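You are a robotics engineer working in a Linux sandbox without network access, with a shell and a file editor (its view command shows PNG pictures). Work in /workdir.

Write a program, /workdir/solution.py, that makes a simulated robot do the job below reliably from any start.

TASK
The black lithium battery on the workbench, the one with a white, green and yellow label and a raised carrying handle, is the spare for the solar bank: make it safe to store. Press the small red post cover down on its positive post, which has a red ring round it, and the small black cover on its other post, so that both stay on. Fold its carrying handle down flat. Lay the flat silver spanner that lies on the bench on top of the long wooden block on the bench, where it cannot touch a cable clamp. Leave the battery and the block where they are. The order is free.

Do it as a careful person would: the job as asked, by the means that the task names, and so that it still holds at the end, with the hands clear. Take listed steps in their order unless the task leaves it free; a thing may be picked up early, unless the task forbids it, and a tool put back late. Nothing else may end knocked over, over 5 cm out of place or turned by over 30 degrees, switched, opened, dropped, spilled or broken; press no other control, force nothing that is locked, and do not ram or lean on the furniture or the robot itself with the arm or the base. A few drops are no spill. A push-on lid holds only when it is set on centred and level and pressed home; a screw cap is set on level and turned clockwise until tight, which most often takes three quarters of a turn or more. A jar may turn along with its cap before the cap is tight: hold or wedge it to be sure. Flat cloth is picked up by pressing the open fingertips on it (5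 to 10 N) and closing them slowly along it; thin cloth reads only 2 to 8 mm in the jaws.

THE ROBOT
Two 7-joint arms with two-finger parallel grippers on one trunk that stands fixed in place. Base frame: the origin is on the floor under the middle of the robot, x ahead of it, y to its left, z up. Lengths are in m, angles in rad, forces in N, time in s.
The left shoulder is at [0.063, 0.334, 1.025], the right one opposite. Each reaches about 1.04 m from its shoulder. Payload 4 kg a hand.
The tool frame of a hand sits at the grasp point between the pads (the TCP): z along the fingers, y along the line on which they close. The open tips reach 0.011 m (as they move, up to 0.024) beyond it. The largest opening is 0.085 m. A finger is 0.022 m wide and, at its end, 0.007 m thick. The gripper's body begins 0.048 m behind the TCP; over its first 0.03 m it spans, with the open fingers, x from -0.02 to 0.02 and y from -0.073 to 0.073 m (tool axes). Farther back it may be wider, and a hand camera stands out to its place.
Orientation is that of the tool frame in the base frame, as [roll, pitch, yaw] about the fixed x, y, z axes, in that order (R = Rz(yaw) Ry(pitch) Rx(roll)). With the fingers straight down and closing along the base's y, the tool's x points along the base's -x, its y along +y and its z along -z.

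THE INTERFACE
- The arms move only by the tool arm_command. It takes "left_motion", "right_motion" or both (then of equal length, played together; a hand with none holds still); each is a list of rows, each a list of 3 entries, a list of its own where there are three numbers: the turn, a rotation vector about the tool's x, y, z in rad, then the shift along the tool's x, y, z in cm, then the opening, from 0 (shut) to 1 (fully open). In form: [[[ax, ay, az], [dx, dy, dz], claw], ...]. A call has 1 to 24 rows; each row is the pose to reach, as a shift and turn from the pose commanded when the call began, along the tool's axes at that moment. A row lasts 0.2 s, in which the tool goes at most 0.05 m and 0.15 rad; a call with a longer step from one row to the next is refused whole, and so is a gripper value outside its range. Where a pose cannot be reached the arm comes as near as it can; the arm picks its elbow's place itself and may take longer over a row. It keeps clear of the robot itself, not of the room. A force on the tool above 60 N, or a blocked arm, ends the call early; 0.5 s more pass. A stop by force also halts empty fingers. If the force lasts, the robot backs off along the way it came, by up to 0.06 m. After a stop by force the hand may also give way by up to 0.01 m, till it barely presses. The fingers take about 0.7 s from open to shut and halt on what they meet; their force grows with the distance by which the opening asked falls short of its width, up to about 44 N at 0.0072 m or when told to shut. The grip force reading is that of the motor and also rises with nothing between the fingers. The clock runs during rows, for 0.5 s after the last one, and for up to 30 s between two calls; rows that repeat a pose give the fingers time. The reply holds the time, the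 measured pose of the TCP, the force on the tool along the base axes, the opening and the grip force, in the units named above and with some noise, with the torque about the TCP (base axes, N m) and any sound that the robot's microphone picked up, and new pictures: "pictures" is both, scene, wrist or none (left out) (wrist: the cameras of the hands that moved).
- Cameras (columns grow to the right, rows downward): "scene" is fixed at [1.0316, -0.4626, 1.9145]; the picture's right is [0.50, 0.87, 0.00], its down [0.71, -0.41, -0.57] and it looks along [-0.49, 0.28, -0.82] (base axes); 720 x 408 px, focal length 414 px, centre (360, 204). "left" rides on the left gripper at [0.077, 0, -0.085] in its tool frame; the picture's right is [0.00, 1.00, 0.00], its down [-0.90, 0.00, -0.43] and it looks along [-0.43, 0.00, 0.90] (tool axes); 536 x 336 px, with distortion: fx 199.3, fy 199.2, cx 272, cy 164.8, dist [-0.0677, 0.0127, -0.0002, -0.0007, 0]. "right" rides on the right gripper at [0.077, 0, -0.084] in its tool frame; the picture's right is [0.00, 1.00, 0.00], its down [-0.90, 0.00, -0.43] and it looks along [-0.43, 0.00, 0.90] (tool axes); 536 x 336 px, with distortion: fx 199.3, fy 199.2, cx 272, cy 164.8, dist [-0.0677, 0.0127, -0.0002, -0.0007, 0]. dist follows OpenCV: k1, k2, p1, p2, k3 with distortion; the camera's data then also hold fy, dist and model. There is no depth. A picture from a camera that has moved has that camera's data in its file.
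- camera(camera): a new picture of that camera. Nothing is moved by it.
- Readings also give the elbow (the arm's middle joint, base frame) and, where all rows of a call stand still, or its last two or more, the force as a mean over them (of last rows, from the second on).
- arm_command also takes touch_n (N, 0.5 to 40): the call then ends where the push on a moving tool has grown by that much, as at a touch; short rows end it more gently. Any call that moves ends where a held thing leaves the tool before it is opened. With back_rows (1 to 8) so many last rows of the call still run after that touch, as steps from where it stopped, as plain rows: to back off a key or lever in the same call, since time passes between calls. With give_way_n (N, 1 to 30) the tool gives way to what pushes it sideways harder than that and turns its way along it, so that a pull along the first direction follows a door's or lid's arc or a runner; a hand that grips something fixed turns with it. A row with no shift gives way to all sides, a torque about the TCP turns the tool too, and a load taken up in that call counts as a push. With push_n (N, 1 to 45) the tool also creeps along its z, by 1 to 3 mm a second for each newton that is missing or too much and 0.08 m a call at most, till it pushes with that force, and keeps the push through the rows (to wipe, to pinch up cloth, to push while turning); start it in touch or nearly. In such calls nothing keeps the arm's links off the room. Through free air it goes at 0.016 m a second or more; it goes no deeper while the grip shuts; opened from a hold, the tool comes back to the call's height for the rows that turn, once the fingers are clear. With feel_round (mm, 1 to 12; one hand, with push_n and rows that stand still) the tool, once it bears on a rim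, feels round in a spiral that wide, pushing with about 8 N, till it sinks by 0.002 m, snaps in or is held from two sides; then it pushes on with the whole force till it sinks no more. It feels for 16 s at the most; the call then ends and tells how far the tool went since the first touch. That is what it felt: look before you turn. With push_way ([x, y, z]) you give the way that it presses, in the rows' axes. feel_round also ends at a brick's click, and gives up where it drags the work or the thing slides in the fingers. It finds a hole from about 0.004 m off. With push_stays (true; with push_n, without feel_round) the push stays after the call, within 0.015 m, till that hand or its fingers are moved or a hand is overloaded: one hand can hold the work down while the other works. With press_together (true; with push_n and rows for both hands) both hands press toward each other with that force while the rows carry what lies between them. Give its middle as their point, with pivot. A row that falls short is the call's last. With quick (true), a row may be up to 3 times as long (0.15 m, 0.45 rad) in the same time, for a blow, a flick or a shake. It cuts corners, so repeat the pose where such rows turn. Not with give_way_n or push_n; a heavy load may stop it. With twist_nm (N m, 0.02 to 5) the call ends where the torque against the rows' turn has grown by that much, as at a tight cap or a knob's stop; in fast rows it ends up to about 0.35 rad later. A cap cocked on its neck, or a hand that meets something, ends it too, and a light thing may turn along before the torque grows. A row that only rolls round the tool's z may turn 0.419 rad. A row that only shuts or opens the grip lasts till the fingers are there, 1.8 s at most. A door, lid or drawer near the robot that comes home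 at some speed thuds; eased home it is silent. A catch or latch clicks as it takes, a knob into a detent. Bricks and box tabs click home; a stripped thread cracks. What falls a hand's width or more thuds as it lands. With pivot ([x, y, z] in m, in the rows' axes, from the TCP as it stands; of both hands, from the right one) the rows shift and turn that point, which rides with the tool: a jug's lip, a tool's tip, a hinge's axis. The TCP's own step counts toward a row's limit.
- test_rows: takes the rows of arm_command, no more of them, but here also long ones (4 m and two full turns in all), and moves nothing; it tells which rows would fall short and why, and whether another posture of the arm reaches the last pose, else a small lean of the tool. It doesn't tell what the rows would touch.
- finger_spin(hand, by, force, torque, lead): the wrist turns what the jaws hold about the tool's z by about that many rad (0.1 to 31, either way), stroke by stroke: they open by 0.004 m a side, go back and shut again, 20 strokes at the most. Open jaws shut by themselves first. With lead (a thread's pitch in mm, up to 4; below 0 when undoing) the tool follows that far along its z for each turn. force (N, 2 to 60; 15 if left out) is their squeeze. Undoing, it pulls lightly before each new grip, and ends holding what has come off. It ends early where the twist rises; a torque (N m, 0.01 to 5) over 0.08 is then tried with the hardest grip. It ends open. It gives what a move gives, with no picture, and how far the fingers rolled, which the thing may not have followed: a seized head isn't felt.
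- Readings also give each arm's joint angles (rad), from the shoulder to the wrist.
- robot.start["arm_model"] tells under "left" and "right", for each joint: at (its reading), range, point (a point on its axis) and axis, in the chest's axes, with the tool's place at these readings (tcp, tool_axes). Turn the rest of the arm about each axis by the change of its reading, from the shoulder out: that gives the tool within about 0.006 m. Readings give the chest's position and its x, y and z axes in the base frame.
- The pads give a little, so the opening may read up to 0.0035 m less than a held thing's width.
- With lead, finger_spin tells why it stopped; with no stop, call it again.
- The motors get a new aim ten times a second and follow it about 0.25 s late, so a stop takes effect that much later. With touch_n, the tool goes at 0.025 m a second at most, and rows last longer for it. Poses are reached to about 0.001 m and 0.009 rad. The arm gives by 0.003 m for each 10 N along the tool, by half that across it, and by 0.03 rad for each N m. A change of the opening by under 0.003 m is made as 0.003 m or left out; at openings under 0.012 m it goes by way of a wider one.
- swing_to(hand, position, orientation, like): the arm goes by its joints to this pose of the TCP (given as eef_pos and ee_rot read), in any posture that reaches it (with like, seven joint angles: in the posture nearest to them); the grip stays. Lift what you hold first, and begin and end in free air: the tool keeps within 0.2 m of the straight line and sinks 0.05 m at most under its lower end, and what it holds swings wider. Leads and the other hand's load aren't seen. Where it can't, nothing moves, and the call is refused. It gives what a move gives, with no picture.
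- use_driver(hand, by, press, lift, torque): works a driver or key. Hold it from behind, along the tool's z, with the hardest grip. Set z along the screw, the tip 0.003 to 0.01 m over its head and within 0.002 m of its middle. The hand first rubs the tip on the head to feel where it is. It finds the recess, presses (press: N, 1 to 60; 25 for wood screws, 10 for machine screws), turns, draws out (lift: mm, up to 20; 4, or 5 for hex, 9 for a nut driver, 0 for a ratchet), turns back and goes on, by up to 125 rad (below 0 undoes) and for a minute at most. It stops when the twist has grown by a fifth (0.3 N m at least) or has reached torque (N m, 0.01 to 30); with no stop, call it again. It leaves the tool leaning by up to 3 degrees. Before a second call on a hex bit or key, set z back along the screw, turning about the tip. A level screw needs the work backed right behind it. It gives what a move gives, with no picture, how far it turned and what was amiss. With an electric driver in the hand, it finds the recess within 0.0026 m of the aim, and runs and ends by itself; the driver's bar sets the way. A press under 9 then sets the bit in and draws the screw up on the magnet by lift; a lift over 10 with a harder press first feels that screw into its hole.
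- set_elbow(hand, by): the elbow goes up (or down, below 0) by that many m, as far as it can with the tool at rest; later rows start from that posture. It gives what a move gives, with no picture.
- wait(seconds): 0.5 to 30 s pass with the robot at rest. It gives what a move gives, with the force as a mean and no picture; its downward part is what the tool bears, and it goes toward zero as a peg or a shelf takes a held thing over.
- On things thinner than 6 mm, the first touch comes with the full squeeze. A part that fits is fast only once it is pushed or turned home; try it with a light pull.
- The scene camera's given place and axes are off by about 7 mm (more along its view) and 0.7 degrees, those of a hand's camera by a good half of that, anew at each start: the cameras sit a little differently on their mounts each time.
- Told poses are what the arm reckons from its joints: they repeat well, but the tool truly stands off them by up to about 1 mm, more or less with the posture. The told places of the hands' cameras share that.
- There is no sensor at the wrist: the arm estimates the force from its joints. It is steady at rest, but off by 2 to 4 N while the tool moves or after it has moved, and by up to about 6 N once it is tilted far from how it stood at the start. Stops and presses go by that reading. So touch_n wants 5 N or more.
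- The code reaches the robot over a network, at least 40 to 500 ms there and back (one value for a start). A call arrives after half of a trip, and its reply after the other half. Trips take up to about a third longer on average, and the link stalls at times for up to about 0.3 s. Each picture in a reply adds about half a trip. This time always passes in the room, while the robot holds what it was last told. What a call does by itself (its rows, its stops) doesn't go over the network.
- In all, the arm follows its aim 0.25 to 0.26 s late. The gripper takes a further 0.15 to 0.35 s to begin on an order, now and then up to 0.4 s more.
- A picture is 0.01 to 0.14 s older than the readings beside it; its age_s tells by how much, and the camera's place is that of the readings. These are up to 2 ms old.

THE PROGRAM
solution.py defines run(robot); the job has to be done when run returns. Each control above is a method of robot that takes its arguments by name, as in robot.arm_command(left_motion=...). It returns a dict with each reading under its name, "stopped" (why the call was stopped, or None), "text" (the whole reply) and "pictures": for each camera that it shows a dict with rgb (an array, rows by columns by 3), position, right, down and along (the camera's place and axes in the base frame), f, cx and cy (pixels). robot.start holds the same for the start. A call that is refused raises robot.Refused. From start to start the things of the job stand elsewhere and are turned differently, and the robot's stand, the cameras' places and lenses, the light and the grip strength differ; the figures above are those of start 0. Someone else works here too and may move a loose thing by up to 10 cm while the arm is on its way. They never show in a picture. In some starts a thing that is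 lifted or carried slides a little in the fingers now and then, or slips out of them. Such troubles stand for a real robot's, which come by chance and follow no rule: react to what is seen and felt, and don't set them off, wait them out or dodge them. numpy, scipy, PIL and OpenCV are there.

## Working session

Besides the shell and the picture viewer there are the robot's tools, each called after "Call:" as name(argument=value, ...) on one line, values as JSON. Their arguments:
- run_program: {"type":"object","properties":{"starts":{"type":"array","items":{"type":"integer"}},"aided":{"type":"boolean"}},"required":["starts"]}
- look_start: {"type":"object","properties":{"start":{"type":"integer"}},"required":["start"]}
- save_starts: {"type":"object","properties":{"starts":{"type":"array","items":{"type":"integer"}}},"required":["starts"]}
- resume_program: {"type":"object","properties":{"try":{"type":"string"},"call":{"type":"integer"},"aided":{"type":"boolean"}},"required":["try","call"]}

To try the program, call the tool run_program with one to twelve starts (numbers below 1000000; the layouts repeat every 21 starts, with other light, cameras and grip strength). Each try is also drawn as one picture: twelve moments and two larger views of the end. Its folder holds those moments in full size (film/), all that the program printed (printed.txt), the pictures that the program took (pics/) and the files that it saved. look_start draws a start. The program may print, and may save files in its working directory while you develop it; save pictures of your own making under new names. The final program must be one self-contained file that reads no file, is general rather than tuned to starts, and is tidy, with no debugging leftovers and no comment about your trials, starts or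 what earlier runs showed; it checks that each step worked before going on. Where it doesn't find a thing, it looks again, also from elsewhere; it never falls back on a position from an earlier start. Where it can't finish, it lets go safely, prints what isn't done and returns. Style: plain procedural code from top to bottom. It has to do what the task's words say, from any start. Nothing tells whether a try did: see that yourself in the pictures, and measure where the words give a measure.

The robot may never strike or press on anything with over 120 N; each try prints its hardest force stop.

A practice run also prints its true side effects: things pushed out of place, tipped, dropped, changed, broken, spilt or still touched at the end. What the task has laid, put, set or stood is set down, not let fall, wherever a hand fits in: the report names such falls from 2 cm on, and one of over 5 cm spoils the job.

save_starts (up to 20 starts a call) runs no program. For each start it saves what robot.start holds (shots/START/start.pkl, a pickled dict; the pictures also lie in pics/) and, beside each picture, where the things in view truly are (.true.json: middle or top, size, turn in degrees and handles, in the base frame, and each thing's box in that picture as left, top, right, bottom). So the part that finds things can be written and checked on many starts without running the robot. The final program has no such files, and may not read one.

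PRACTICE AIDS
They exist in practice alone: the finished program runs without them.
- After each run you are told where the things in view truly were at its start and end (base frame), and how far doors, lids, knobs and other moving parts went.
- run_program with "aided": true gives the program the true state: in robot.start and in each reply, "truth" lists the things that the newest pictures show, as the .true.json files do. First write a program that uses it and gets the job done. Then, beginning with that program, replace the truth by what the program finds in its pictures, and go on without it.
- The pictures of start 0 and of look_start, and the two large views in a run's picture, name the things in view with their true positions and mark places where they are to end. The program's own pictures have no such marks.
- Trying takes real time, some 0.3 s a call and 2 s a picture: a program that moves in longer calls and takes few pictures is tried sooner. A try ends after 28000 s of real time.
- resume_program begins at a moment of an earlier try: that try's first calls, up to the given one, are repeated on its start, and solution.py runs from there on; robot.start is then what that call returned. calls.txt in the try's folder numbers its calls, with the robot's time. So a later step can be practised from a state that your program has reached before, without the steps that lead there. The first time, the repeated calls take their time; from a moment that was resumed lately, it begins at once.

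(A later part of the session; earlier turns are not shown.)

```bash
cd /workdir && cat dev/parts/1_head.py dev/parts/2_*.py
```

```text
"""Makes the spare battery safe to store: handle flat, spanner on the block, both post covers on.

A place is (x, y, yaw) on the bench, and heights count from the bench top. A loose thing's place goes on with
the height of what it lies on and its tilt from upright; a tilted cover has its closed end toward its yaw.
A pose of a hand is (x, y, z, yaw, lean): at yaw 0 its camera is on the far side,
and a positive lean points the fingers toward the camera's side.
"""
import cv2
import numpy as np
from scipy.optimize import minimize
from scipy.spatial.transform import Rotation

# The things, each in its own frame.
BATTERY_SIZE = np.array([0.174, 0.342, 0.190])
POST_TOPS = {"red": np.array([0.056, 0.129, 0.193]), "black": np.array([0.056, -0.129, 0.193])}
DISPLAY_MIDDLE, DISPLAY_SIZE, BUTTON_CLEARANCE = np.array([0.049, -0.012, 0.190]), (0.019, 0.048), 0.007
HANDLE_PIVOT, HANDLE_LENGTH, HANDLE_SPAN, HANDLE_RADIUS = np.array([-0.012, 0, 0.196]), 0.052, 0.15, 0.006
COVER_RADIUS, COVER_TOP_RADIUS, COVER_MOUTH = 0.013, 0.0107, 0.0087
COVER_HEIGHT, COVER_LIP, COVER_SEAT = 0.024, 0.003, 0.176
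SPANNER_LENGTH, SPANNER_WIDTH, SPANNER_HEIGHT = 0.173, 0.013, 0.006
BLOCK_SIZE, LEANING_HEIGHTS = np.array([0.200, 0.089, 0.038]), (0.016, 0.027)
BOXES = {"battery": BATTERY_SIZE, "block": BLOCK_SIZE}
WIDTHS = {"spanner": SPANNER_WIDTH, "red": 2 * COVER_RADIUS, "black": 2 * COVER_RADIUS}
HEIGHTS = {"spanner": SPANNER_HEIGHT, "red": COVER_HEIGHT, "black": COVER_HEIGHT}
LEAST_SCORES = {"battery": 0.17, "block": 0.55, "spanner": 0.75, "red": 0.5, "black": 0.5}
WORK_MIDDLE, WORK_SIZE = (0.55, 0.0), (0.7, 1.8)
ATTEMPTS = 10

# The robot. Its hand is modelled by balls (x, y, z, radius) in the tool frame.
SIDES = {"left": 1, "right": -1}
SHOULDERS = {hand: np.array([0.063, side * 0.334, 1.025]) for hand, side in SIDES.items()}
UPPER_ARM, FOREARM, WRIST_TO_TCP, ARM_FOLDED, ARM_SPAN = 0.421, 0.314, 0.31, 0.27, 0.715
WRIST_BEND, WRIST_TURN, REST_HEIGHT = 1.93, 2.3, 1.2
EITHER_WAY, ANY_WAY = np.array([0, np.pi]), np.radians(np.arange(0, 360, 10))
LEANS = np.array([0, 0.15, 0.3, 0.45, 0.6, 0.75, 0.9, 1.05, -0.15, -0.3, -0.4])
FINGER_BALLS = np.array([[0, -0.026, 0.012, 0.013], [0, -0.034, -0.02, 0.016],
                         [0, 0.026, 0.012, 0.013], [0, 0.034, -0.02, 0.016]])
BODY_BALLS = np.array([[0, -0.052, -0.06, 0.02], [0, 0.052, -0.06, 0.02], [-0.03, 0, -0.085, 0.027],
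                       [0, 0, -0.09, 0.04], [0, 0, -0.13, 0.042], [0, 0, -0.18, 0.043], [0, 0, -0.23, 0.046],
                       [0.072, 0, -0.095, 0.026], [0.055, -0.03, -0.15, 0.022], [0.055, 0.03, -0.15, 0.022]])
SPANNER_BALLS = np.array([[x, 0, 0.02, 0.015] for x in (-0.075, -0.04, 0.04, 0.075)])
UP = np.array([0, 0, 1.0, 0, 0])

# What is known so far.
WORLD = {}          # the bench's height, and the first and last places of things
MISSING = set()     # the things that have to be looked for
FIRST_VIEWS = []    # how the bench looked before anything was touched
MOUNTS = {}         # by hand: its camera's error
AIMS = {}           # by hand: the pose that it was last told
CLAWS = {}          # by hand: the opening that it was last told
HELD = {}           # by hand: what it holds
READINGS = {}       # the robot's last reply


# ---------------------------------------------------------------- geometry

def turn_z(angle):
    c, s = np.cos(angle), np.sin(angle)
    return np.array([[c, -s, 0], [s, c, 0], [0, 0, 1.0]])


def wrapped(angle, period=2 * np.pi):
    return (angle + period / 2) % period - period / 2


def placed(place, points):
    """Points of a thing's own frame, in the base frame."""
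    return np.asarray(points) @ turn_z(place[2]).T + [place[0], place[1], WORLD["bench"]]


def local(place, points):
    """Points of the base frame, in a thing's own frame."""
    return (np.asarray(points) - [place[0], place[1], WORLD["bench"]]) @ turn_z(place[2])


def distance(first, second):
    """The level distance between two points, places or poses."""
    return np.linalg.norm(first[:2] - second[:2])


def middle_of(place, height):
    return placed(place, [0, 0, place[3] + height / 2])


def grid(middle, size, step, z):
    x, y = (middle[k] - size[k] / 2 + step * np.arange(round(size[k] / step) + 1) for k in (0, 1))
    return np.stack(np.broadcast_arrays(x[:, None], y[None, :], z), -1)


def circle(middle, radius, count):
    """Points on a level circle and the outward direction at each."""
    angles = np.arange(count) * 2 * np.pi / count
    outward = np.column_stack([np.cos(angles), np.sin(angles), np.zeros(count)])
    return middle + radius * outward, outward


def rectangle(middle, size, spacing):
    """Points on a level rectangle and the outward direction at each."""
    points, outward = [], []
    for axis, other in ((0, 1), (1, 0)):
        for way in (np.eye(3)[axis], -np.eye(3)[axis]):
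            for share in np.linspace(-0.42, 0.42, max(3, int(size[other] / spacing))):
                points.append(middle + way * size[axis] / 2 + share * size[other] * np.eye(3)[other])
                outward.append(way)
    return np.array(points), np.array(outward)


def climb(score, guess, steps):
    """The best (score, values) near a guess."""
    guess, steps = np.array(guess, float), np.array(steps, float)
    simplex = np.vstack([np.zeros(len(guess)), np.eye(len(guess))])
    best = minimize(lambda x: -score(guess + x * steps), simplex[0], method="Nelder-Mead",
                    options={"initial_simplex": simplex, "xatol": 0.02, "fatol": 1e-4, "maxfev": 250})
    return -best.fun, guess + best.x * steps


def best_of(found):
    return max(found, key=lambda entry: entry[0])


# ---------------------------------------------------------------- the hand cameras

def blur(image, sigma):
    return cv2.GaussianBlur(image, (0, 0), sigma)


def tip_reach(opening):
    """How far the fingertips stand beyond the TCP."""
    return 0.0243 - 2.45 * (opening - 0.012) ** 2


def make_view(hand, reply):
    """A hand's picture with its camera's data. Its channels are log brightness, warmth (R/B) and redness (RB/GG)."""
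    view = dict(reply["pictures"][hand], hand=hand, slack=np.zeros(6), tcp=np.array(reply[hand + "_eef_pos"], float),
                tool=Rotation.from_euler("xyz", reply[hand + "_ee_rot"]).as_matrix())
    view["told"] = Rotation.from_matrix(np.column_stack([view[key] for key in ("right", "down", "along")])).as_matrix()
    view["K"] = np.array([[view["f"], 0, view["cx"]], [0, view.get("fy", view["f"]), view["cy"]], [0, 0, 1.0]])
    view["dist"] = np.array(view.get("dist", np.zeros(5)), float)
    log = np.log(blur(view["rgb"].astype(np.float32), 0.6) + 10)
    view["channels"] = np.dstack([log.mean(2), log[..., 0] - log[..., 2], log[..., 0] + log[..., 2] - 2 * log[..., 1]])
    view["free"] = free_pixels(view, reply[hand + "_opening"])
    return view


def camera_pose(view):
    error = MOUNTS[view["hand"]] + view["slack"]
    return view["position"] + view["told"] @ error[:3], view["told"] @ cv2.Rodrigues(error[3:])[0]


def project(view, points):
    origin, axes = camera_pose(view)
    seen = (np.asarray(points, float) - origin) @ axes
    depth = np.maximum(seen[..., 2], 1e-3)
    x, y = np.clip(seen[..., 0] / depth, -3, 3), np.clip(seen[..., 1] / depth, -3, 3)
    k1, k2, p1, p2, k3 = view["dist"]
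    r2 = x * x + y * y
    gain = 1 + r2 * (k1 + r2 * (k2 + r2 * k3))
    u = x * gain + 2 * p1 * x * y + p2 * (r2 + 2 * x * x)
    v = y * gain + p1 * (r2 + 2 * y * y) + 2 * p2 * x * y
    return np.stack([u, v], -1) * np.diag(view["K"])[:2] + view["K"][:2, 2] - 0.5


def lens_rays(view, pixels):
    flat = cv2.undistortPointsIter(pixels.reshape(-1, 1, 2) + 0.5, view["K"], view["dist"], None, None,
                                   (cv2.TERM_CRITERIA_COUNT, 20, 0))[:, 0]
    return np.column_stack([flat, np.ones(len(flat))])


def free_pixels(view, opening):
    """The part of the picture that the hand's own fingers leave free."""
    half, tip = opening / 2, tip_reach(opening) + 0.002
    mask = np.full(view["rgb"].shape[:2], 255, np.uint8)
    for side in (-1, 1):
        finger = [(x, side * y, z) for x in (-0.013, 0.013)
                  for y in (half - 0.002, half + 0.016) for z in (tip, tip - 0.05)]
        links = [(x, side * y, z) for x in (-0.021, 0.021)
                 for y, z in ((half - 0.002, tip - 0.04), (half + 0.034, tip - 0.035), (0.078, -0.075), (0, -0.075))]
        for part in (finger, links):
            outline = project(view, view["tcp"] + np.array(part) @ view["tool"].T)
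            cv2.fillConvexPoly(mask, cv2.convexHull(np.round(outline).astype(np.int32)), 0)
    mask[int(project(view, view["tcp"] + view["tool"] @ [0, 0, -0.045])[1]):] = 0
    return mask


def read(view, points):
    """The channels at points in the room, and whether each point is in the free part of the picture."""
    pixels = project(view, points).astype(np.float32)
    sheet = pixels if pixels.ndim == 3 else pixels.reshape(1, -1, 2)
    values = cv2.remap(view["channels"], sheet, None, cv2.INTER_LINEAR, borderMode=cv2.BORDER_REPLICATE)
    seen = cv2.remap(view["free"], sheet, None, cv2.INTER_LINEAR) == 255
    return values.reshape(pixels.shape[:-1] + (3,)), seen.reshape(pixels.shape[:-1])


def slant(view, points):
    sight = points - camera_pose(view)[0]
    return np.linalg.norm(sight[..., :2], axis=-1) / np.maximum(-sight[..., 2], 1e-3)


# ---------------------------------------------------------------- calibration by the wood's grain

def grain(values, coarse):
    detail = blur(values[..., 0], 0.7) - blur(values[..., 0], coarse)
    return detail / (np.sqrt(blur(detail * detail, coarse)) + 0.015)


def find_bench_height(views):
    """The height at which the pictures agree best."""
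    heights, agreement = np.arange(0.65, 0.95, 0.01), []
    for z in heights:
        maps = [read(view, grid((0.65, 0), (0.7, 1.6), 0.008, z)) for view in views]
        maps = np.array([grain(values, 3) * seen for values, seen in maps])
        agreement.append((maps.sum(0) ** 2 - (maps ** 2).sum(0)).sum())
    return heights[np.argmax(agreement)]


def bare_wood(values, seen):
    warm = seen & (values[..., 1] > 0.3)
    if warm.sum() < 50:
        return warm
    return seen & (abs(values - np.median(values[warm], 0)) < [0.6, 0.28, 0.25]).all(2)


def bench_matches(views):
    """For each pair of pictures: the rays to patches of grain that both show, and each patch's weight by direction."""
    step, size = 0.002, (17, 17)
    points = grid((0.65, 0), (0.7, 1.7), step, WORLD["bench"])
    maps, matches = [], []
    for view in views:
        values, seen = read(view, points)
        wood = bare_wood(values, seen & (slant(view, points) < 1.1))
        maps.append((np.clip(128 + 50 * grain(values, 5) * seen, 0, 255).astype(np.uint8),
                     cv2.blur(wood.astype(np.float32), (23, 23)) > 0.96))
    for pair in zip(*np.triu_indices(len(views), 1)):
        (first, first_wood), (second, second_wood) = maps[pair[0]], maps[pair[1]]
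        shared = (first_wood & second_wood).astype(np.uint8)
        corners = cv2.goodFeaturesToTrack(first, 200, 0.05, 8, mask=shared, blockSize=11)
        if corners is None:
            continue
        tracked = cv2.calcOpticalFlowPyrLK(first, second, corners, None, winSize=size, maxLevel=2)[0]
        spots, weights = [], []
        for p, q in zip(corners[:, 0], tracked[:, 0]):
            if np.linalg.norm(p - q) < 12:
                patch, other = cv2.getRectSubPix(first, size, p), cv2.getRectSubPix(second, size, q)
                if cv2.matchTemplate(patch, other, cv2.TM_CCOEFF_NORMED)[0, 0] > 0.75:
                    slopes = np.array(np.gradient((patch.astype(float) + other) / 2)).reshape(2, -1)
                    shape = slopes @ slopes.T
                    weights.append(np.linalg.cholesky(shape / (np.trace(shape) + 1e-6) + 1e-6 * np.eye(2)).T)
                    spots.append([points[0, 0] + [step * end[1], step * end[0], 0] for end in (p, q)])
        if len(spots) >= 5:
            rays = [lens_rays(views[k], project(views[k], ends)) for k, ends in zip(pair, np.swapaxes(spots, 0, 1))]
            matches.append((pair, rays, np.array(weights)))
    return matches


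def bench_points(view, rays):
    """Where rays meet the bench, and how that changes with the camera's pose and with the bench's height."""
    origin, axes = camera_pose(view)
    sights = rays @ axes.T
    sights *= (WORLD["bench"] - origin[2]) / sights[:, 2:]
    slopes = sights[:, :2] / sights[:, 2:]
    flatten = np.concatenate([np.tile(np.eye(2), (len(rays), 1, 1)), -slopes[..., None]], 2)
    turned = np.stack([np.cross(axis, sights) for axis in axes.T], 2)
    return (origin + sights)[:, :2], np.concatenate([flatten @ axes, flatten @ turned], 2), slopes


def calibrate(views):
    """Adjusts both mounts, the bench's height and, a little, each picture's own pose till the pictures agree."""
    WORLD["bench"] = find_bench_height(views)
    spread = np.r_[np.tile([0.003] * 3 + [0.006] * 3, 2), 1.0, np.tile([0.0005] * 3 + [0.0015] * 3, len(views))]
    for tolerance in (0.002, 0.0008, 0.0004):
        matches = bench_matches(views)
        for _ in range(5):
            state = np.r_[MOUNTS["left"], MOUNTS["right"], 0, np.concatenate([view["slack"] for view in views])]
            normal, pull = np.diag(spread ** -2.0), -state / spread ** 2
            for pair, rays, weights in matches:
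                miss, rates = 0, np.zeros((len(weights), 2, len(state)))
                for sign, k, own_rays in zip((1, -1), pair, rays):
                    spots, by_pose, by_height = bench_points(views[k], own_rays)
                    for first in (0 if views[k]["hand"] == "left" else 6, 13 + 6 * k):
                        rates[..., first:first + 6] += sign * by_pose
                    rates[..., 12] += sign * by_height
                    miss = miss + sign * spots
                miss, rates = weights @ miss[..., None], weights @ rates
                weighted = (0.3 * rates / (tolerance ** 2 + (miss ** 2).sum(1, keepdims=True))).reshape(-1, len(state))
                normal += weighted.T @ rates.reshape(-1, len(state))
                pull -= weighted.T @ miss.ravel()
            state += np.linalg.solve(normal, pull)
            MOUNTS.update(left=state[:6], right=state[6:12])
            WORLD["bench"] += state[12]
            for view, slack in zip(views, state[13:].reshape(-1, 6)):
                view["slack"] = slack
```

```bash
cd /workdir && cat dev/parts/3_find.py
```

```text
# ---------------------------------------------------------------- maps from above

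def behind_battery(view, points):
    origin, points = local(WORLD["battery"], camera_pose(view)[0]), local(WORLD["battery"], points)
    below = BATTERY_SIZE[2] - points[..., 2:]
    hidden = np.zeros(points.shape[:-1], bool)
    for share in np.linspace(0, 1, 8):
        passed = points + np.clip(share * below / (origin[2] - points[..., 2:]), 0, 1) * (origin - points)
        hidden |= (abs(passed[..., :2]) < BATTERY_SIZE[:2] / 2 + 0.003).all(-1)
    return hidden & (below[..., 0] > 0)


def level_maps(views, height, step, middle, size):
    """Each picture laid out on a level plane, with a weight for how well it shows each point."""
    points = grid(middle, size, step, WORLD["bench"] + height)
    maps = []
    for view in views:
        values, seen = read(view, points)
        slants = slant(view, points)
        seen &= slants < 1.3
        if height < BATTERY_SIZE[2]:
            seen[seen] = ~behind_battery(view, points[seen])
        maps.append((values, seen / (1 + 2 * slants ** 2)))
    return points, maps


def fused(maps, measure):
    total = sum(weight.T * measure(values).T for values, weight in maps)
    return (total / (sum(weight.T for _, weight in maps) + 0.05)).T


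def clear_views(views, point):
    point = np.array([point])
    return [view for view in views if read(view, point)[1][0] and not behind_battery(view, point)[0]
            and slant(view, point)[0] < 1.3]


def supported(points, base):
    """Where the middle of a thing may be that lies at this height:
    on the bench, on the block or the battery, or leaning on the block."""
    box = "battery" if base == BATTERY_SIZE[2] else "block"
    if base == 0 or box not in WORLD:
        return base == 0
    size = BOXES[box][:2] + SPANNER_LENGTH * (base in LEANING_HEIGHTS)
    return (abs(local(WORLD[box], points)[..., :2]) < size / 2).all(-1)


def kernel_axes(reach, step, yaw):
    ticks = np.arange(-int(reach / step) - 1, int(reach / step) + 2) * step
    x, y = np.meshgrid(ticks, ticks, indexing="ij")
    return x * np.cos(yaw) + y * np.sin(yaw), y * np.cos(yaw) - x * np.sin(yaw)


def soft(depth, step):
    return np.clip(depth / step + 0.5, 0, 1)


def soft_box(a, b, length, width, step):
    return soft(length / 2 - abs(a), step) * soft(width / 2 - abs(b), step)


def mean_under(image, kernel):
    weights = (kernel / kernel.sum()).astype(np.float32)
    return cv2.filter2D(image.astype(np.float32), -1, weights, borderType=cv2.BORDER_CONSTANT)


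def likeness(image, shape, support, floor):
    """The correlation of each neighbourhood with a shape; contrast below the floor counts for little."""
    share, mean = shape[support > 0].mean(), mean_under(image, support)
    spread = np.sqrt(np.maximum(mean_under(image * image, support) - mean * mean, 0) + floor ** 2)
    return (mean_under(image, shape) - mean) * np.sqrt(share / (1 - share)) / spread


def standing_out(values, size):
    """The channels less their median over a neighbourhood."""
    raised = values - np.array([2.3, -1.5, -1.5])
    return raised - cv2.medianBlur(np.clip(raised * 72, 0, 255).round().astype(np.uint8), size) / 72


def peaks(scores, points, yaws, count, apart):
    """The best few (score, place) in maps of scores, one map for each yaw."""
    scores = np.array(scores)
    best, found = scores.max(0), []
    for _ in range(count):
        i, j = np.unravel_index(best.argmax(), best.shape)
        found.append((float(best[i, j]), np.r_[points[i, j, :2], yaws[scores[:, i, j].argmax()]]))
        best[np.linalg.norm(points - points[i, j], axis=-1) < apart] = -9
    return found


def edge_score(views, points, outward, reach, contrast, least):
    """The mean contrast across an outline; fewer points in view than the least lower it."""
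    total, count = 0.0, 0
    for view in views:
        values, seen = read(view, np.array([points - reach * outward, points + reach * outward]))
        total += np.tanh(contrast(values[0] - values[1]))[seen.all(0)].sum()
        count += seen.all(0).sum()
    return total / max(count, least)


# ---------------------------------------------------------------- finding the things

def post_outline(colour):
    """The edges of a post's top, collar and ring, and the mix of channels that each stands out in."""
    top = POST_TOPS[colour]
    parts = [(*circle(top, 0.008, 12), (1, 0, 0)), (*circle(top - [0, 0, 0.019], 0.0165, 24), (1.5, 0, 0))]
    if colour == "red":
        parts.append((*circle(top - [0, 0, 0.023], 0.021, 32), (0, 1, 1)))
    return parts


def marks_score(views, place, parts, reach):
    points, outward = (np.concatenate([part[k] for part in parts]) for k in (0, 1))
    mix = np.concatenate([np.tile(part[2], (len(part[0]), 1)) for part in parts])
    return edge_score(views, placed(place, points), outward @ turn_z(place[2]).T, reach,
                      lambda change: (change * mix).sum(1), 0.4 * len(points))


def battery_marks():
    display = (*rectangle(DISPLAY_MIDDLE, DISPLAY_SIZE, 0.003), (1.5, 0, 0))
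    return [display] + post_outline("red") + post_outline("black")


def fit_battery(views, place, parts, may_turn):
    free, fixed = np.split(place, [3 if may_turn else 2])
    for reach in (0.004, 0.0012):
        quality, free = climb(lambda guess: marks_score(views, np.r_[guess, fixed], parts, reach),
                              free, [reach, reach, 8 * reach][:len(free)])
    return quality, np.r_[free, fixed]


def find_battery(views, middle, size):
    """A grey top with a bright display between two posts, one of them ringed with red."""
    step = 0.005
    points, maps = level_maps(views, BATTERY_SIZE[2], step, middle, size)
    grey = fused(maps, lambda values: np.clip((0.5 - values[..., 1]) / 0.25, 0, 1))
    spots = fused(maps, lambda values: np.clip(blur(values[..., 0], 0.7) - blur(values[..., 0], 5), -0.1, 0.7))
    red = fused(maps, lambda values: np.clip(values[..., 2] - 0.1, 0, 0.4))
    yaws, scores = np.radians(np.arange(0, 360, 5)), []
    for yaw in yaws:
        a, b = kernel_axes(0.19, step, yaw)
        display = soft_box(a - DISPLAY_MIDDLE[0], b - DISPLAY_MIDDLE[1], *DISPLAY_SIZE, step)
        plus, minus = (np.hypot(a - POST_TOPS[colour][0], b - POST_TOPS[colour][1]) for colour in ("red", "black"))
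        marks = (mean_under(spots * grey, display) + mean_under(spots, np.minimum(plus, minus) < 0.014)
                 + mean_under(red, plus < 0.025) - mean_under(red, minus < 0.025))
        scores.append(marks * mean_under(grey, soft_box(a, b, 0.15, 0.30, step)))
    found = []
    for match, place in peaks(scores, points, yaws, 3, 0.03):
        quality, place = fit_battery(views, place, battery_marks(), True)
        print("  battery", place.round(4), "%.2f %.2f" % (match, quality))  # DEV
        found.append((match * quality, place))
    return best_of(found)


def evenly_spread(values, loop):
    """Values that belong to the corners of a closed loop, at as many points evenly spread along it."""
    lengths = np.linalg.norm(loop - np.roll(loop, 1, axis=0), axis=1).cumsum()
    marks = np.linspace(0, lengths[-1], len(loop), endpoint=False)
    return np.column_stack([np.interp(marks, lengths, column, period=lengths[-1]) for column in values.T])


def cover_contrast(view, colour, place, reach):
    """How a cover's colour stands out at the points of its outline that are in view.
    On the battery only the dark side of the black cover shows, between its lip and its top."""
    middle, axis = middle_of(place, COVER_HEIGHT), turn_z(place[2]) @ [np.sin(place[4]), 0, np.cos(place[4])]
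    sight = middle - camera_pose(view)[0]
    reach = max(reach, np.linalg.norm(sight) / view["f"])
    across = np.cross(sight, axis + [1e-4, 2e-4, 0])
    ways = np.array([across, np.cross(across, sight)])
    ways /= np.linalg.norm(ways, axis=1, keepdims=True)
    angles = (np.arange(32) + 0.5) * np.pi / 16
    outward = np.column_stack([np.cos(angles), np.sin(angles)]) @ ways
    radial = outward - np.outer(outward @ axis, axis)
    radial /= np.linalg.norm(radial, axis=1, keepdims=True)
    profile = (0, COVER_RADIUS), (COVER_LIP, COVER_RADIUS), (COVER_HEIGHT, COVER_TOP_RADIUS)
    rims = np.array([middle + (height - COVER_HEIGHT / 2) * axis + radius * radial for height, radius in profile])
    outline = rims[(rims * outward).sum(2).argmax(0), np.arange(32)]
    mix = (0, 0, 1.25) if colour == "red" else (-1, -0.75, 0)
    if colour == "black" and place[3] == BATTERY_SIZE[2]:
        near = outward @ axis < 0
        outline = np.vstack([rims[2, near], rims[2, near] - (COVER_HEIGHT - COVER_LIP) * axis])
        outward, mix = np.vstack([-outward[near], outward[near]]), (-2.5, 0, 0)
    else:
        outline, outward = np.hsplit(evenly_spread(np.hstack([outline, outward]), outline @ ways.T), 2)
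    values, seen = read(view, np.array([outline - reach * outward, outline + reach * outward]))
    return 2 * np.tanh((values[0] - values[1]) @ mix)[seen.all(0)]


def cover_score(views, colour, place, reach):
    contrast = np.concatenate([[]] + [cover_contrast(view, colour, place, reach) for view in views])
    return contrast.sum() / max(len(contrast), 24)


def fit_cover(views, colour, place):
    free, fixed = np.split(place, [3 if place[4] == np.pi / 2 else 2])
    for reach in (0.004, 0.0008):
        quality, free = climb(lambda guess: cover_score(views, colour, np.r_[guess, fixed], reach),
                              free, [reach, reach, 80 * reach][:len(free)])
    return quality, np.r_[free, fixed]


def cover_posture(views, colour, place):
    """The place of a cover with its tilt: upright, on its head if its dark mouth shows on top, or on its side.
    Seen aslant, standing and lying look alike, so the known one of the two has a head start."""
    mix = (-3, 0, 0) if colour == "red" else (-3, 4, 0)
    points, outward = circle(middle_of(place, 2 * COVER_HEIGHT), COVER_MOUTH, 16)
    mouth = edge_score(views, points, outward, 0.002, lambda change: change @ mix, 16)
    ways = [(0, np.pi * (mouth > 0.5))] + [(yaw, np.pi / 2) for yaw in np.arange(8) * np.pi / 4]
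    fits = [fit_cover(views, colour, np.r_[place[:2], yaw, place[3], tilt]) for yaw, tilt in ways]
    print("  ways %.2f" % mouth, np.round([f[0] for f in fits], 2))  # DEV
    was_lying = place[4] == np.pi / 2
    return best_of([(quality + 0.05 * ((fit[4] == np.pi / 2) == was_lying), fit) for quality, fit in fits])[1]


def find_cover(views, colour, middle, size, base):
    """A small round spot of the cover's colour, all by itself.
    What was there already while the cover lay elsewhere doesn't count."""
    def coloured(values):
        change = standing_out(values, 25)
        if colour == "red":
            return np.clip((change[..., 2] - 0.1) / 0.4, 0, 1)
        if base == BATTERY_SIZE[2]:
            return np.clip(-change[..., 0] / 0.4, 0, 1)
        return np.clip(-(change[..., 0] + change[..., 1] / 2) / 0.5, 0, 1) * np.clip(-change[..., 1] / 0.25, 0, 1)

    step = 0.003
    points, maps = level_maps(views, base + COVER_HEIGHT / 2, step, middle, size)
    radius = np.hypot(*kernel_axes(0.04, step, 0))
    scores = likeness(fused(maps, coloured), soft(0.014 - radius, step), radius < 0.04, 0.1) * supported(points, base)
    found = []
    for match, place in peaks([scores], points, [0], 3, 0.04):
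        spot = np.r_[place[:2], points[0, 0, 2]]
        quality, place = fit_cover(clear_views(views, spot), colour, np.r_[place, base, 0])
        if colour in WORLD and distance(place, WORLD[colour + " at first"]) > 0.04:
            quality -= max(cover_score(clear_views(FIRST_VIEWS, spot), colour, place, 0.003), 0)
        remoteness = max(distance(place, WORLD["battery"]) - 0.55, 0)
        found.append((match * quality - remoteness, place))
    print("  cover", colour, best_of(found)[1].round(4), np.round([f[0] for f in found], 2))  # DEV
    return best_of(found)


def spanner_shape(a, b, step):
    ring = soft(0.0025 - abs(np.hypot(a + 0.075, b) - 0.009), step)
    fork = soft(0.0145 - np.hypot(a - 0.071, b), step) * (1 - soft_box(a - 0.083, b, 0.03, 0.013, step))
    return np.max([soft_box(a + 0.003, b, 0.128, SPANNER_WIDTH, step), ring, fork], 0)


def find_spanner(views, middle, size, base):
    """The spanner's shape in something colourless that is not much darker than the wood."""
    def steel(values):
        change = standing_out(values, 17)
        return np.clip(-change[..., 1], -0.05, 0.45) * np.clip((change[..., 0] + 0.7) / 0.4, 0, 1)

    step = 0.003
    points, maps = level_maps(views, base + SPANNER_HEIGHT / 2, step, middle, size)
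    image = fused(maps, steel).astype(np.float32)
    yaws, scores = np.radians(np.arange(0, 180, 4)), []
    for yaw in yaws:
        a, b = kernel_axes(0.115, step, yaw)
        either_way = (spanner_shape(a, b, step) + spanner_shape(-a, b, step)) / 2
        scores.append(likeness(image, either_way, soft_box(a, b, 0.21, 0.045, step), 0.04))
    around = grid((0, 0), (0.2, 0.04), 0.002, 0)
    shape = spanner_shape(around[..., 0], around[..., 1], step)
    shape = (shape - shape.mean()) / shape.std()

    def score(place):
        cells = (placed(place, around) - points[0, 0])[..., 1::-1] / step
        patch = cv2.remap(image, cells.astype(np.float32), None, cv2.INTER_LINEAR)
        return (patch * shape).mean() / np.hypot(patch.std(), 0.04)

    guesses = peaks(np.array(scores) * supported(points, base), points, yaws, 3, 0.06)
    fits = [climb(score, place + [0, 0, turn], [0.004, 0.004, 0.03]) for _, place in guesses for turn in EITHER_WAY]
    quality, place = best_of(fits)
    print("  spanner", base, place.round(4), np.round([f[0] for f in fits], 2))  # DEV
    return quality, np.r_[place, base, 0]


def agreement(maps):
    """How well the fine detail of the pictures agrees: high where the surface lies in the maps' plane."""
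    details = np.array([(weight > 0) * grain(values, 3) for values, weight in maps])
    count = sum(weight > 0 for _, weight in maps)
    return (details.sum(0) ** 2 - (details ** 2).sum(0)) / (count * (count - 1) + 0.5)


def wood_colour(values):
    return np.clip(values[..., 1] / 0.3, 0, 1) * np.clip((0.6 - values[..., 2]) / 0.2, 0, 1)


def edge_tensor(values):
    slopes = np.gradient(values * [1, 1.5, 1.5], axis=(0, 1))
    tensor = np.dstack([(slopes[i] * slopes[j]).sum(2) for i, j in ((0, 0), (0, 1), (1, 1))])
    return tensor / (tensor[..., :1] + tensor[..., 2:] + 0.08 ** 2)


def fit_block(views, place):
    points, outward = rectangle(np.array([0, 0, BLOCK_SIZE[2]]), BLOCK_SIZE, 0.005)

    def score(guess):
        return edge_score(views, placed(guess, points), outward @ turn_z(guess[2]).T, 0.0025,
                          lambda change: 4 * np.linalg.norm(change, axis=1), 0.5 * len(points))

    shifts = grid((0, 0), (0.032, 0.032), 0.004, 0).reshape(-1, 3) @ turn_z(place[2]).T
    guesses = [place + offset + [0, 0, turn] for offset in shifts for turn in (-0.08, -0.04, 0, 0.04, 0.08)]
    return best_of([climb(score, guess, [0.0025, 0.0025, 0.025]) for guess in sorted(guesses, key=score)[-3:]])


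def find_block(views, middle, size):
    """A wooden rectangle on which the pictures agree at the block's height rather than at the bench's."""
    step = 0.004
    points, maps = level_maps(views, BLOCK_SIZE[2], step, middle, size)
    wooden, edges = fused(maps, wood_colour), fused(maps, edge_tensor)
    if "spanner" in WORLD and WORLD["spanner"][3] == BLOCK_SIZE[2]:
        covered = (abs(local(WORLD["spanner"], points)[..., :2]) < [SPANNER_LENGTH / 2 + step, 0.02]).all(-1)
        wooden[covered], edges[covered] = 1, 0
    raised = wooden * (agreement(maps) - 0.5 * agreement(level_maps(views, 0, step, middle, size)[1]) + 0.3)
    yaws, scores = np.radians(np.arange(0, 180, 3)), []
    for yaw in yaws:
        a, b = kernel_axes(0.135, step, yaw)
        c, s = np.cos(yaw), np.sin(yaw)
        top, inner, outer = (soft_box(a, b, *(BLOCK_SIZE[:2] + extra), step) for extra in (0, -0.02, 0.04))
        along, across = edges @ [c * c, 2 * c * s, s * s], edges @ [s * s, -2 * c * s, c * c]
        ends = mean_under(along, soft_box(abs(a) - BLOCK_SIZE[0] / 2, b, step, 0.08, step))
        sides = mean_under(across, soft_box(a, abs(b) - BLOCK_SIZE[1] / 2, 0.19, step, step))
        scores.append(np.sqrt(np.maximum(ends * sides, 0)) - 0.5 * mean_under(edges @ [1, 0, 1] + 1 - wooden, inner)
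                      + 0.7 * (mean_under(raised, top) - mean_under(raised, outer - top)))
    found = []
    for match, place in peaks(scores, points, yaws, 3, 0.03):
        quality, place = fit_block(clear_views(views, placed(place, [0, 0, BLOCK_SIZE[2]])), place)
        found.append(((match + quality) / 2, place))
        print("   blk %.2f %.2f" % (match, quality), place.round(3))  # DEV
    print("  block", best_of(found)[1].round(4), np.round([f[0] for f in found], 2))  # DEV
    return best_of(found)


def find(name, views, middle=WORK_MIDDLE, size=WORK_SIZE):
    """Looks for a thing in part of the pictures and notes its place; tells whether it was there."""
    if name in BOXES:
        score, place = (find_battery if name == "battery" else find_block)(views, middle, size)
    else:
        if name == "spanner":
            found = [find_spanner(views, middle, size, base) for base in (0, *LEANING_HEIGHTS, BLOCK_SIZE[2])]
        else:
            found = [find_cover(views, name, middle, size, base) for base in (0, BLOCK_SIZE[2], BATTERY_SIZE[2])]
        score, place = best_of([(score * supported(middle_of(place, 0), place[3]) - 0.02 * (place[3] > 0), place)
                                for score, place in found])
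    if score < LEAST_SCORES[name]:
        return False
    WORLD[name] = place
    WORLD.setdefault(name + " at first", place.copy())
    MISSING.discard(name)
    return True
```

```bash
cd /workdir && cat dev/parts/4_move.py
```

```text
# ---------------------------------------------------------------- reach and room

def tool_axes(poses):
    poses = np.asarray(poses)
    turns = Rotation.from_euler("yz", (poses[..., [4, 3]] * [-1, 1]).reshape(-1, 2)).as_matrix()
    return (turns * [1, -1, -1]).reshape(poses.shape[:-1] + (3, 3))


def pose_for(point, yaw, lean, grip=(0, 0, 0.02)):
    """The pose that brings a point of the tool frame, the grip, to a point in the room."""
    poses = np.stack(np.broadcast_arrays(*np.transpose(point), yaw, lean), -1).astype(float)
    poses[..., :3] -= tool_axes(poses) @ grip
    return poses


def facing(hand, point):
    return np.arctan2(point[1] - SHOULDERS[hand][1], point[0] - SHOULDERS[hand][0])


def wrists(hand, poses):
    return poses[..., :3] - WRIST_TO_TCP * tool_axes(poses)[..., 2] - SHOULDERS[hand]


def wrist_bend(hand, poses):
    """The angle between the forearm and the fingers with the elbow up, and how much a lean straightens it."""
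    wrist, lean = wrists(hand, poses), poses[..., 4]
    span = np.clip(np.linalg.norm(wrist, axis=-1), ARM_FOLDED, ARM_SPAN)
    droop = np.arccos((span ** 2 + FOREARM ** 2 - UPPER_ARM ** 2) / (2 * span * FOREARM))
    slope = np.arcsin(wrist[..., 2] / span) - droop
    outward = np.cos(poses[..., 3] - np.arctan2(wrist[..., 1], wrist[..., 0]))
    return np.arccos(np.cos(slope) * np.sin(lean) * outward - np.sin(slope) * np.cos(lean)), outward


def within_reach(hand, poses):
    """The poses, leant outward and drawn level toward the shoulder as far as is needed."""
    poses = np.array(poses, float)
    for _ in range(3):
        bend, outward = wrist_bend(hand, poses)
        poses[..., 4] += 0.6 * outward * np.maximum(bend - WRIST_BEND, 0)
    wrist = wrists(hand, poses)
    allowed = np.sqrt(np.maximum(ARM_SPAN ** 2 - wrist[..., 2:] ** 2, 0.04))
    asked = np.linalg.norm(wrist[..., :2], axis=-1, keepdims=True)
    poses[..., :2] -= wrist[..., :2] * np.maximum(1 - allowed / asked, 0)
    return poses


def clearance(poses, balls):
    """The least gap between the balls and the battery, its handle or the block, at each pose."""
    middles = poses[..., None, :3] + balls[:, :3] @ np.swapaxes(tool_axes(poses), -1, -2)
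    boxes = [(WORLD[name], size) for name, size in BOXES.items() if name in WORLD]
    if WORLD["avoid handle"]:
        top = HANDLE_PIVOT[2] + HANDLE_LENGTH + HANDLE_RADIUS
        boxes.append((WORLD["battery"], np.array([0.07, HANDLE_SPAN + 0.02, top])))
    gaps = [np.linalg.norm(np.maximum(abs(local(place, middles) - [0, 0, size[2] / 2]) - size / 2, 0), axis=-1)
            for place, size in boxes]
    return (np.min(gaps, 0) - balls[:, 3]).min(-1)


def easiest_pose(hand, point, yaws, lean, tips, shunned):
    """(cost, pose) for bringing the fingertips down to a point at the best of the yaws."""
    turns = wrapped(np.asarray(yaws) - facing(hand, point))
    poses = pose_for(point, facing(hand, point) + turns, lean)
    rises = np.linspace(0, max(WORLD["bench"] + 0.22 - point[2], 0.02), 6)
    way_down = within_reach(hand, poses[:, None] + rises[:, None] * UP)
    room = clearance(way_down, BODY_BALLS).min(1)
    span, bend = np.linalg.norm(wrists(hand, poses + 0.035 * UP), axis=-1), wrist_bend(hand, poses + 0.035 * UP)[0]
    spare = np.min([ARM_SPAN - span, span - ARM_FOLDED, 0.2 * (WRIST_BEND - bend)], 0)
    cost = 0.1 * abs(turns) + 0.5 * max(lean, -1.6 * lean)
    cost += 40 * np.maximum(0.025 - room, 0) + 15 * np.maximum(0.02 - spare, 0)
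    if tips:
        cost += 40 * np.maximum(0.025 - clearance(way_down, FINGER_BALLS).min(1), 0)
    for failed in shunned:
        if np.linalg.norm(failed[:3] - point) < 0.04:
            cost += np.maximum(1 - abs(wrapped(poses[:, 3] - failed[3], np.pi)), 0)
    cost[(abs(turns) > WRIST_TURN) | (room < 0.003) | (spare < 0)] = np.inf
    return cost.min(), poses[cost.argmin()]


def plan(source, ways, target, target_yaws, shunned=()):
    """A hand and its poses at two points, or None. Each way has the yaws that will do at the source
    and the angle by which what is carried is to be tilted. Poses like the shunned ones are avoided."""
    options = [(-np.inf, None)]
    for hand in SIDES:
        for yaws, tilt in ways:
            for lean in LEANS[(LEANS + tilt >= LEANS.min()) & (LEANS + tilt <= LEANS.max())]:
                first_cost, first = easiest_pose(hand, source, yaws, lean, True, shunned)
                second_cost, second = easiest_pose(hand, target, target_yaws, lean + tilt, False, shunned)
                cost = first_cost + second_cost + 0.3 * np.linalg.norm(source - SHOULDERS[hand])
                options.append((-cost, (hand, first, second)))
    print("  plan %.2f" % best_of(options)[0], best_of(options)[1] and [np.round(x, 2) if k else x for k, x in enumerate(best_of(options)[1])])  # DEV
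    return best_of(options)[1]


# ---------------------------------------------------------------- moving

def measured(hand):
    """The hand's pose as it is read, with the yaw and lean that it was told."""
    return np.r_[READINGS[hand + "_eef_pos"], AIMS[hand][3:]]


def measured_axes(hand):
    return Rotation.from_euler("xyz", READINGS[hand + "_ee_rot"]).as_matrix()


def lowest_tip(hand):
    lean = AIMS[hand][4]
    return measured(hand)[2] - tip_reach(READINGS[hand + "_opening"]) * np.cos(lean) - 0.011 * abs(np.sin(lean))


def holds(hand, name):
    return abs(READINGS[hand + "_opening"] - WIDTHS[name]) < 0.005


def send(robot, hand, turns, shifts, **options):
    """One call through turns and shifts (tool axes), with rows put in where a step is long."""
    rows, last = [], np.zeros(6)
    for goal in np.hstack([turns, shifts]):
        count = int(max(np.linalg.norm((goal - last)[:3]) / 0.14, np.linalg.norm((goal - last)[3:]) / 0.048)) + 1
        rows += [[row[:3].tolist(), (100 * row[3:]).tolist(), CLAWS[hand]] for row in line(last, goal, count)]
        last = goal
    READINGS.update(robot.arm_command(**{hand + "_motion": rows[:24]}, **options))
    if hand in HELD:
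        WORLD[HELD[hand]][:2] = measured(hand)[:2]
        if not holds(hand, HELD[hand]):
            del HELD[hand]


def stay(robot, hand, count, **options):
    send(robot, hand, np.zeros((count, 3)), np.zeros((count, 3)), **options)


def line(start, goal, count):
    return np.linspace(start, goal, count + 1)[1:]


def follow(robot, hand, path, **options):
    """Goes through a row of poses. Tells whether it got to the last."""
    for poses in np.array_split(within_reach(hand, path), (len(path) + 19) // 20):
        axes = measured_axes(hand)
        turns = Rotation.from_matrix(axes.T @ tool_axes(poses)).as_rotvec()
        send(robot, hand, turns, (poses[:, :3] - measured(hand)[:3]) @ axes, **options)
        askew = np.linalg.norm(tool_axes(poses) - measured_axes(hand), axis=(1, 2))
        if READINGS["stopped"] or askew[-1] > 0.1 or np.linalg.norm((poses[-1] - measured(hand))[:3]) > 0.01:
            AIMS[hand] = np.r_[measured(hand)[:3], poses[askew.argmin(), 3:]]
            return False
        AIMS[hand] = poses[-1]
    return True


def move(robot, hand, goal, step=0.035, **options):
    start = measured(hand)
    count = int(max(np.linalg.norm(goal[:3] - start[:3]) / step, np.linalg.norm(goal[3:] - start[3:]) / 0.1)) + 1
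    return follow(robot, hand, line(start, goal, count), **options)


def centre(robot, hand, spot):
    """Nudges the hand level till it stands over a spot."""
    for _ in range(3):
        miss = np.r_[spot[:2] - measured(hand)[:2], 0]
        if not 0.0005 < np.linalg.norm(miss) < 0.01:
            return
        send(robot, hand, np.zeros((2, 3)), np.tile(miss @ measured_axes(hand), (2, 1)))


def shift(robot, hand, offset, step, **options):
    """Goes straight by an offset in the base frame."""
    count = min(int(np.linalg.norm(offset) / step) + 1, 24)
    send(robot, hand, np.zeros((count, 3)), line(np.zeros(3), offset @ measured_axes(hand), count), **options)
    AIMS[hand] = measured(hand)


def lower(robot, hand, depth, force, step=0.004):
    """Goes straight down by a depth, or till it touches with a force. Tells whether it touched."""
    shift(robot, hand, -depth * UP[:3], step, touch_n=force)
    return bool(READINGS["stopped"])


def downward(hand):
    return (-measured_axes(hand)[2]).tolist()


def fingertip(lean):
    """The lowest point of the shut fingers, in the tool frame."""
    return -0.011 * np.sign(lean), 0, tip_reach(0)


def set_claw(robot, hand, claw):
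    if CLAWS[hand] != claw:
        CLAWS[hand] = claw
        stay(robot, hand, 5)


def resting_pose(hand):
    return np.array([0.42, SIDES[hand] * 0.56, REST_HEIGHT, 0, 0.2])


def swing_to_rest(robot, hand):
    """Goes by the joints, into the posture with the elbow up and the wrist untwisted."""
    pose = resting_pose(hand)
    try:
        READINGS.update(robot.swing_to(hand=hand, position=pose[:3].tolist(),
                                       orientation=Rotation.from_matrix(tool_axes(pose)).as_euler("xyz").tolist(),
                                       like=[-SIDES[hand] * facing(hand, pose), 0.2, 0, 1.0, 0, 1.8, 0]))
    except robot.Refused:
        move(robot, hand, pose)
    AIMS[hand] = pose


def raised(pose, z):
    return pose + max(z - pose[2], 0) * UP


def park(robot, hand):
    if not np.array_equal(AIMS[hand], resting_pose(hand)):
        move(robot, hand, raised(AIMS[hand], REST_HEIGHT - 0.05))
        move(robot, hand, resting_pose(hand))
        swing_to_rest(robot, hand)


def travel(robot, hand, goal):
    """Parks the other hand, then goes up, across at the lowest height that is clear, and down with care."""
    park(robot, "left" if hand == "right" else "right")
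    start = AIMS[hand]
    balls = np.vstack([FINGER_BALLS, BODY_BALLS] + [SPANNER_BALLS] * (HELD.get(hand) == "spanner"))
    for z in WORLD["bench"] + np.arange(0.10, 0.34, 0.02):
        if clearance(within_reach(hand, line(raised(start, z), raised(goal, z), 40)), balls).min() > 0.025:
            break
    z = max(z, min(start[2], goal[2]))
    corners = [raised(start, z), raised(goal, z)]
    if not all(move(robot, hand, corner) for corner in corners if abs(corner - AIMS[hand]).max() > 0.002):
        return False
    return goal[2] > z - 0.002 or move(robot, hand, goal, touch_n=12)


def look(robot, hand):
    stay(robot, hand, 1, pictures="wrist")
    return make_view(hand, READINGS)


# ---------------------------------------------------------------- looking round

def survey(robot, forward=0.0):
    """Pictures of the whole bench from both hands, with the cameras turned every way."""
    views = []
    for hand, side in SIDES.items():
        park(robot, "left" if hand == "right" else "right")
        move(robot, hand, raised(AIMS[hand], REST_HEIGHT - 0.05))
        set_claw(robot, hand, 1.0)
        for x, y, z, yaw, lean in ((0.48, 0.58, 0, 0, 0.3), (0.54, 0.42, -0.04, np.pi / 2, 0.1),
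                                   (0.48, 0.32, 0.01, 0, 0.3), (0.46, 0.08, 0.02, 0, 0.3),
                                   (0.54, 0.35, -0.04, -np.pi / 2, 0)):
            move(robot, hand, np.array([x + forward, side * y, REST_HEIGHT + z, side * yaw, lean]))
            views.append(look(robot, hand))
    return views


def look_round(robot, spot):
    """Four pictures from round about a spot, taken by the nearer hand from as low as is safe."""
    hand = "left" if spot[1] > 0 else "right"
    views = []
    for ahead, aside in ((-0.09, -0.07), (0.03, -0.07), (0.03, 0.07), (-0.09, 0.07)):
        pose = np.array([max(spot[0] + ahead, 0.33), spot[1] + aside, WORLD["bench"] + 0.2, 0, 0.4])
        if clearance(pose, np.vstack([FINGER_BALLS, BODY_BALLS])) < 0.06:
            pose += 0.11 * UP
        travel(robot, hand, within_reach(hand, pose))
        set_claw(robot, hand, 1.0)
        views.append(look(robot, hand))
    return views


def locate(robot, name):
    """Looks for a thing if it is missing: round where it was last, then twice over the whole bench from new places."""
    if name not in MISSING:
        return True
    if name in WORLD and find(name, look_round(robot, WORLD[name]), WORLD[name], (0.5, 0.6)):
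        return True
    return any(find(name, survey(robot, forward)) for forward in (0.07, -0.07))
```

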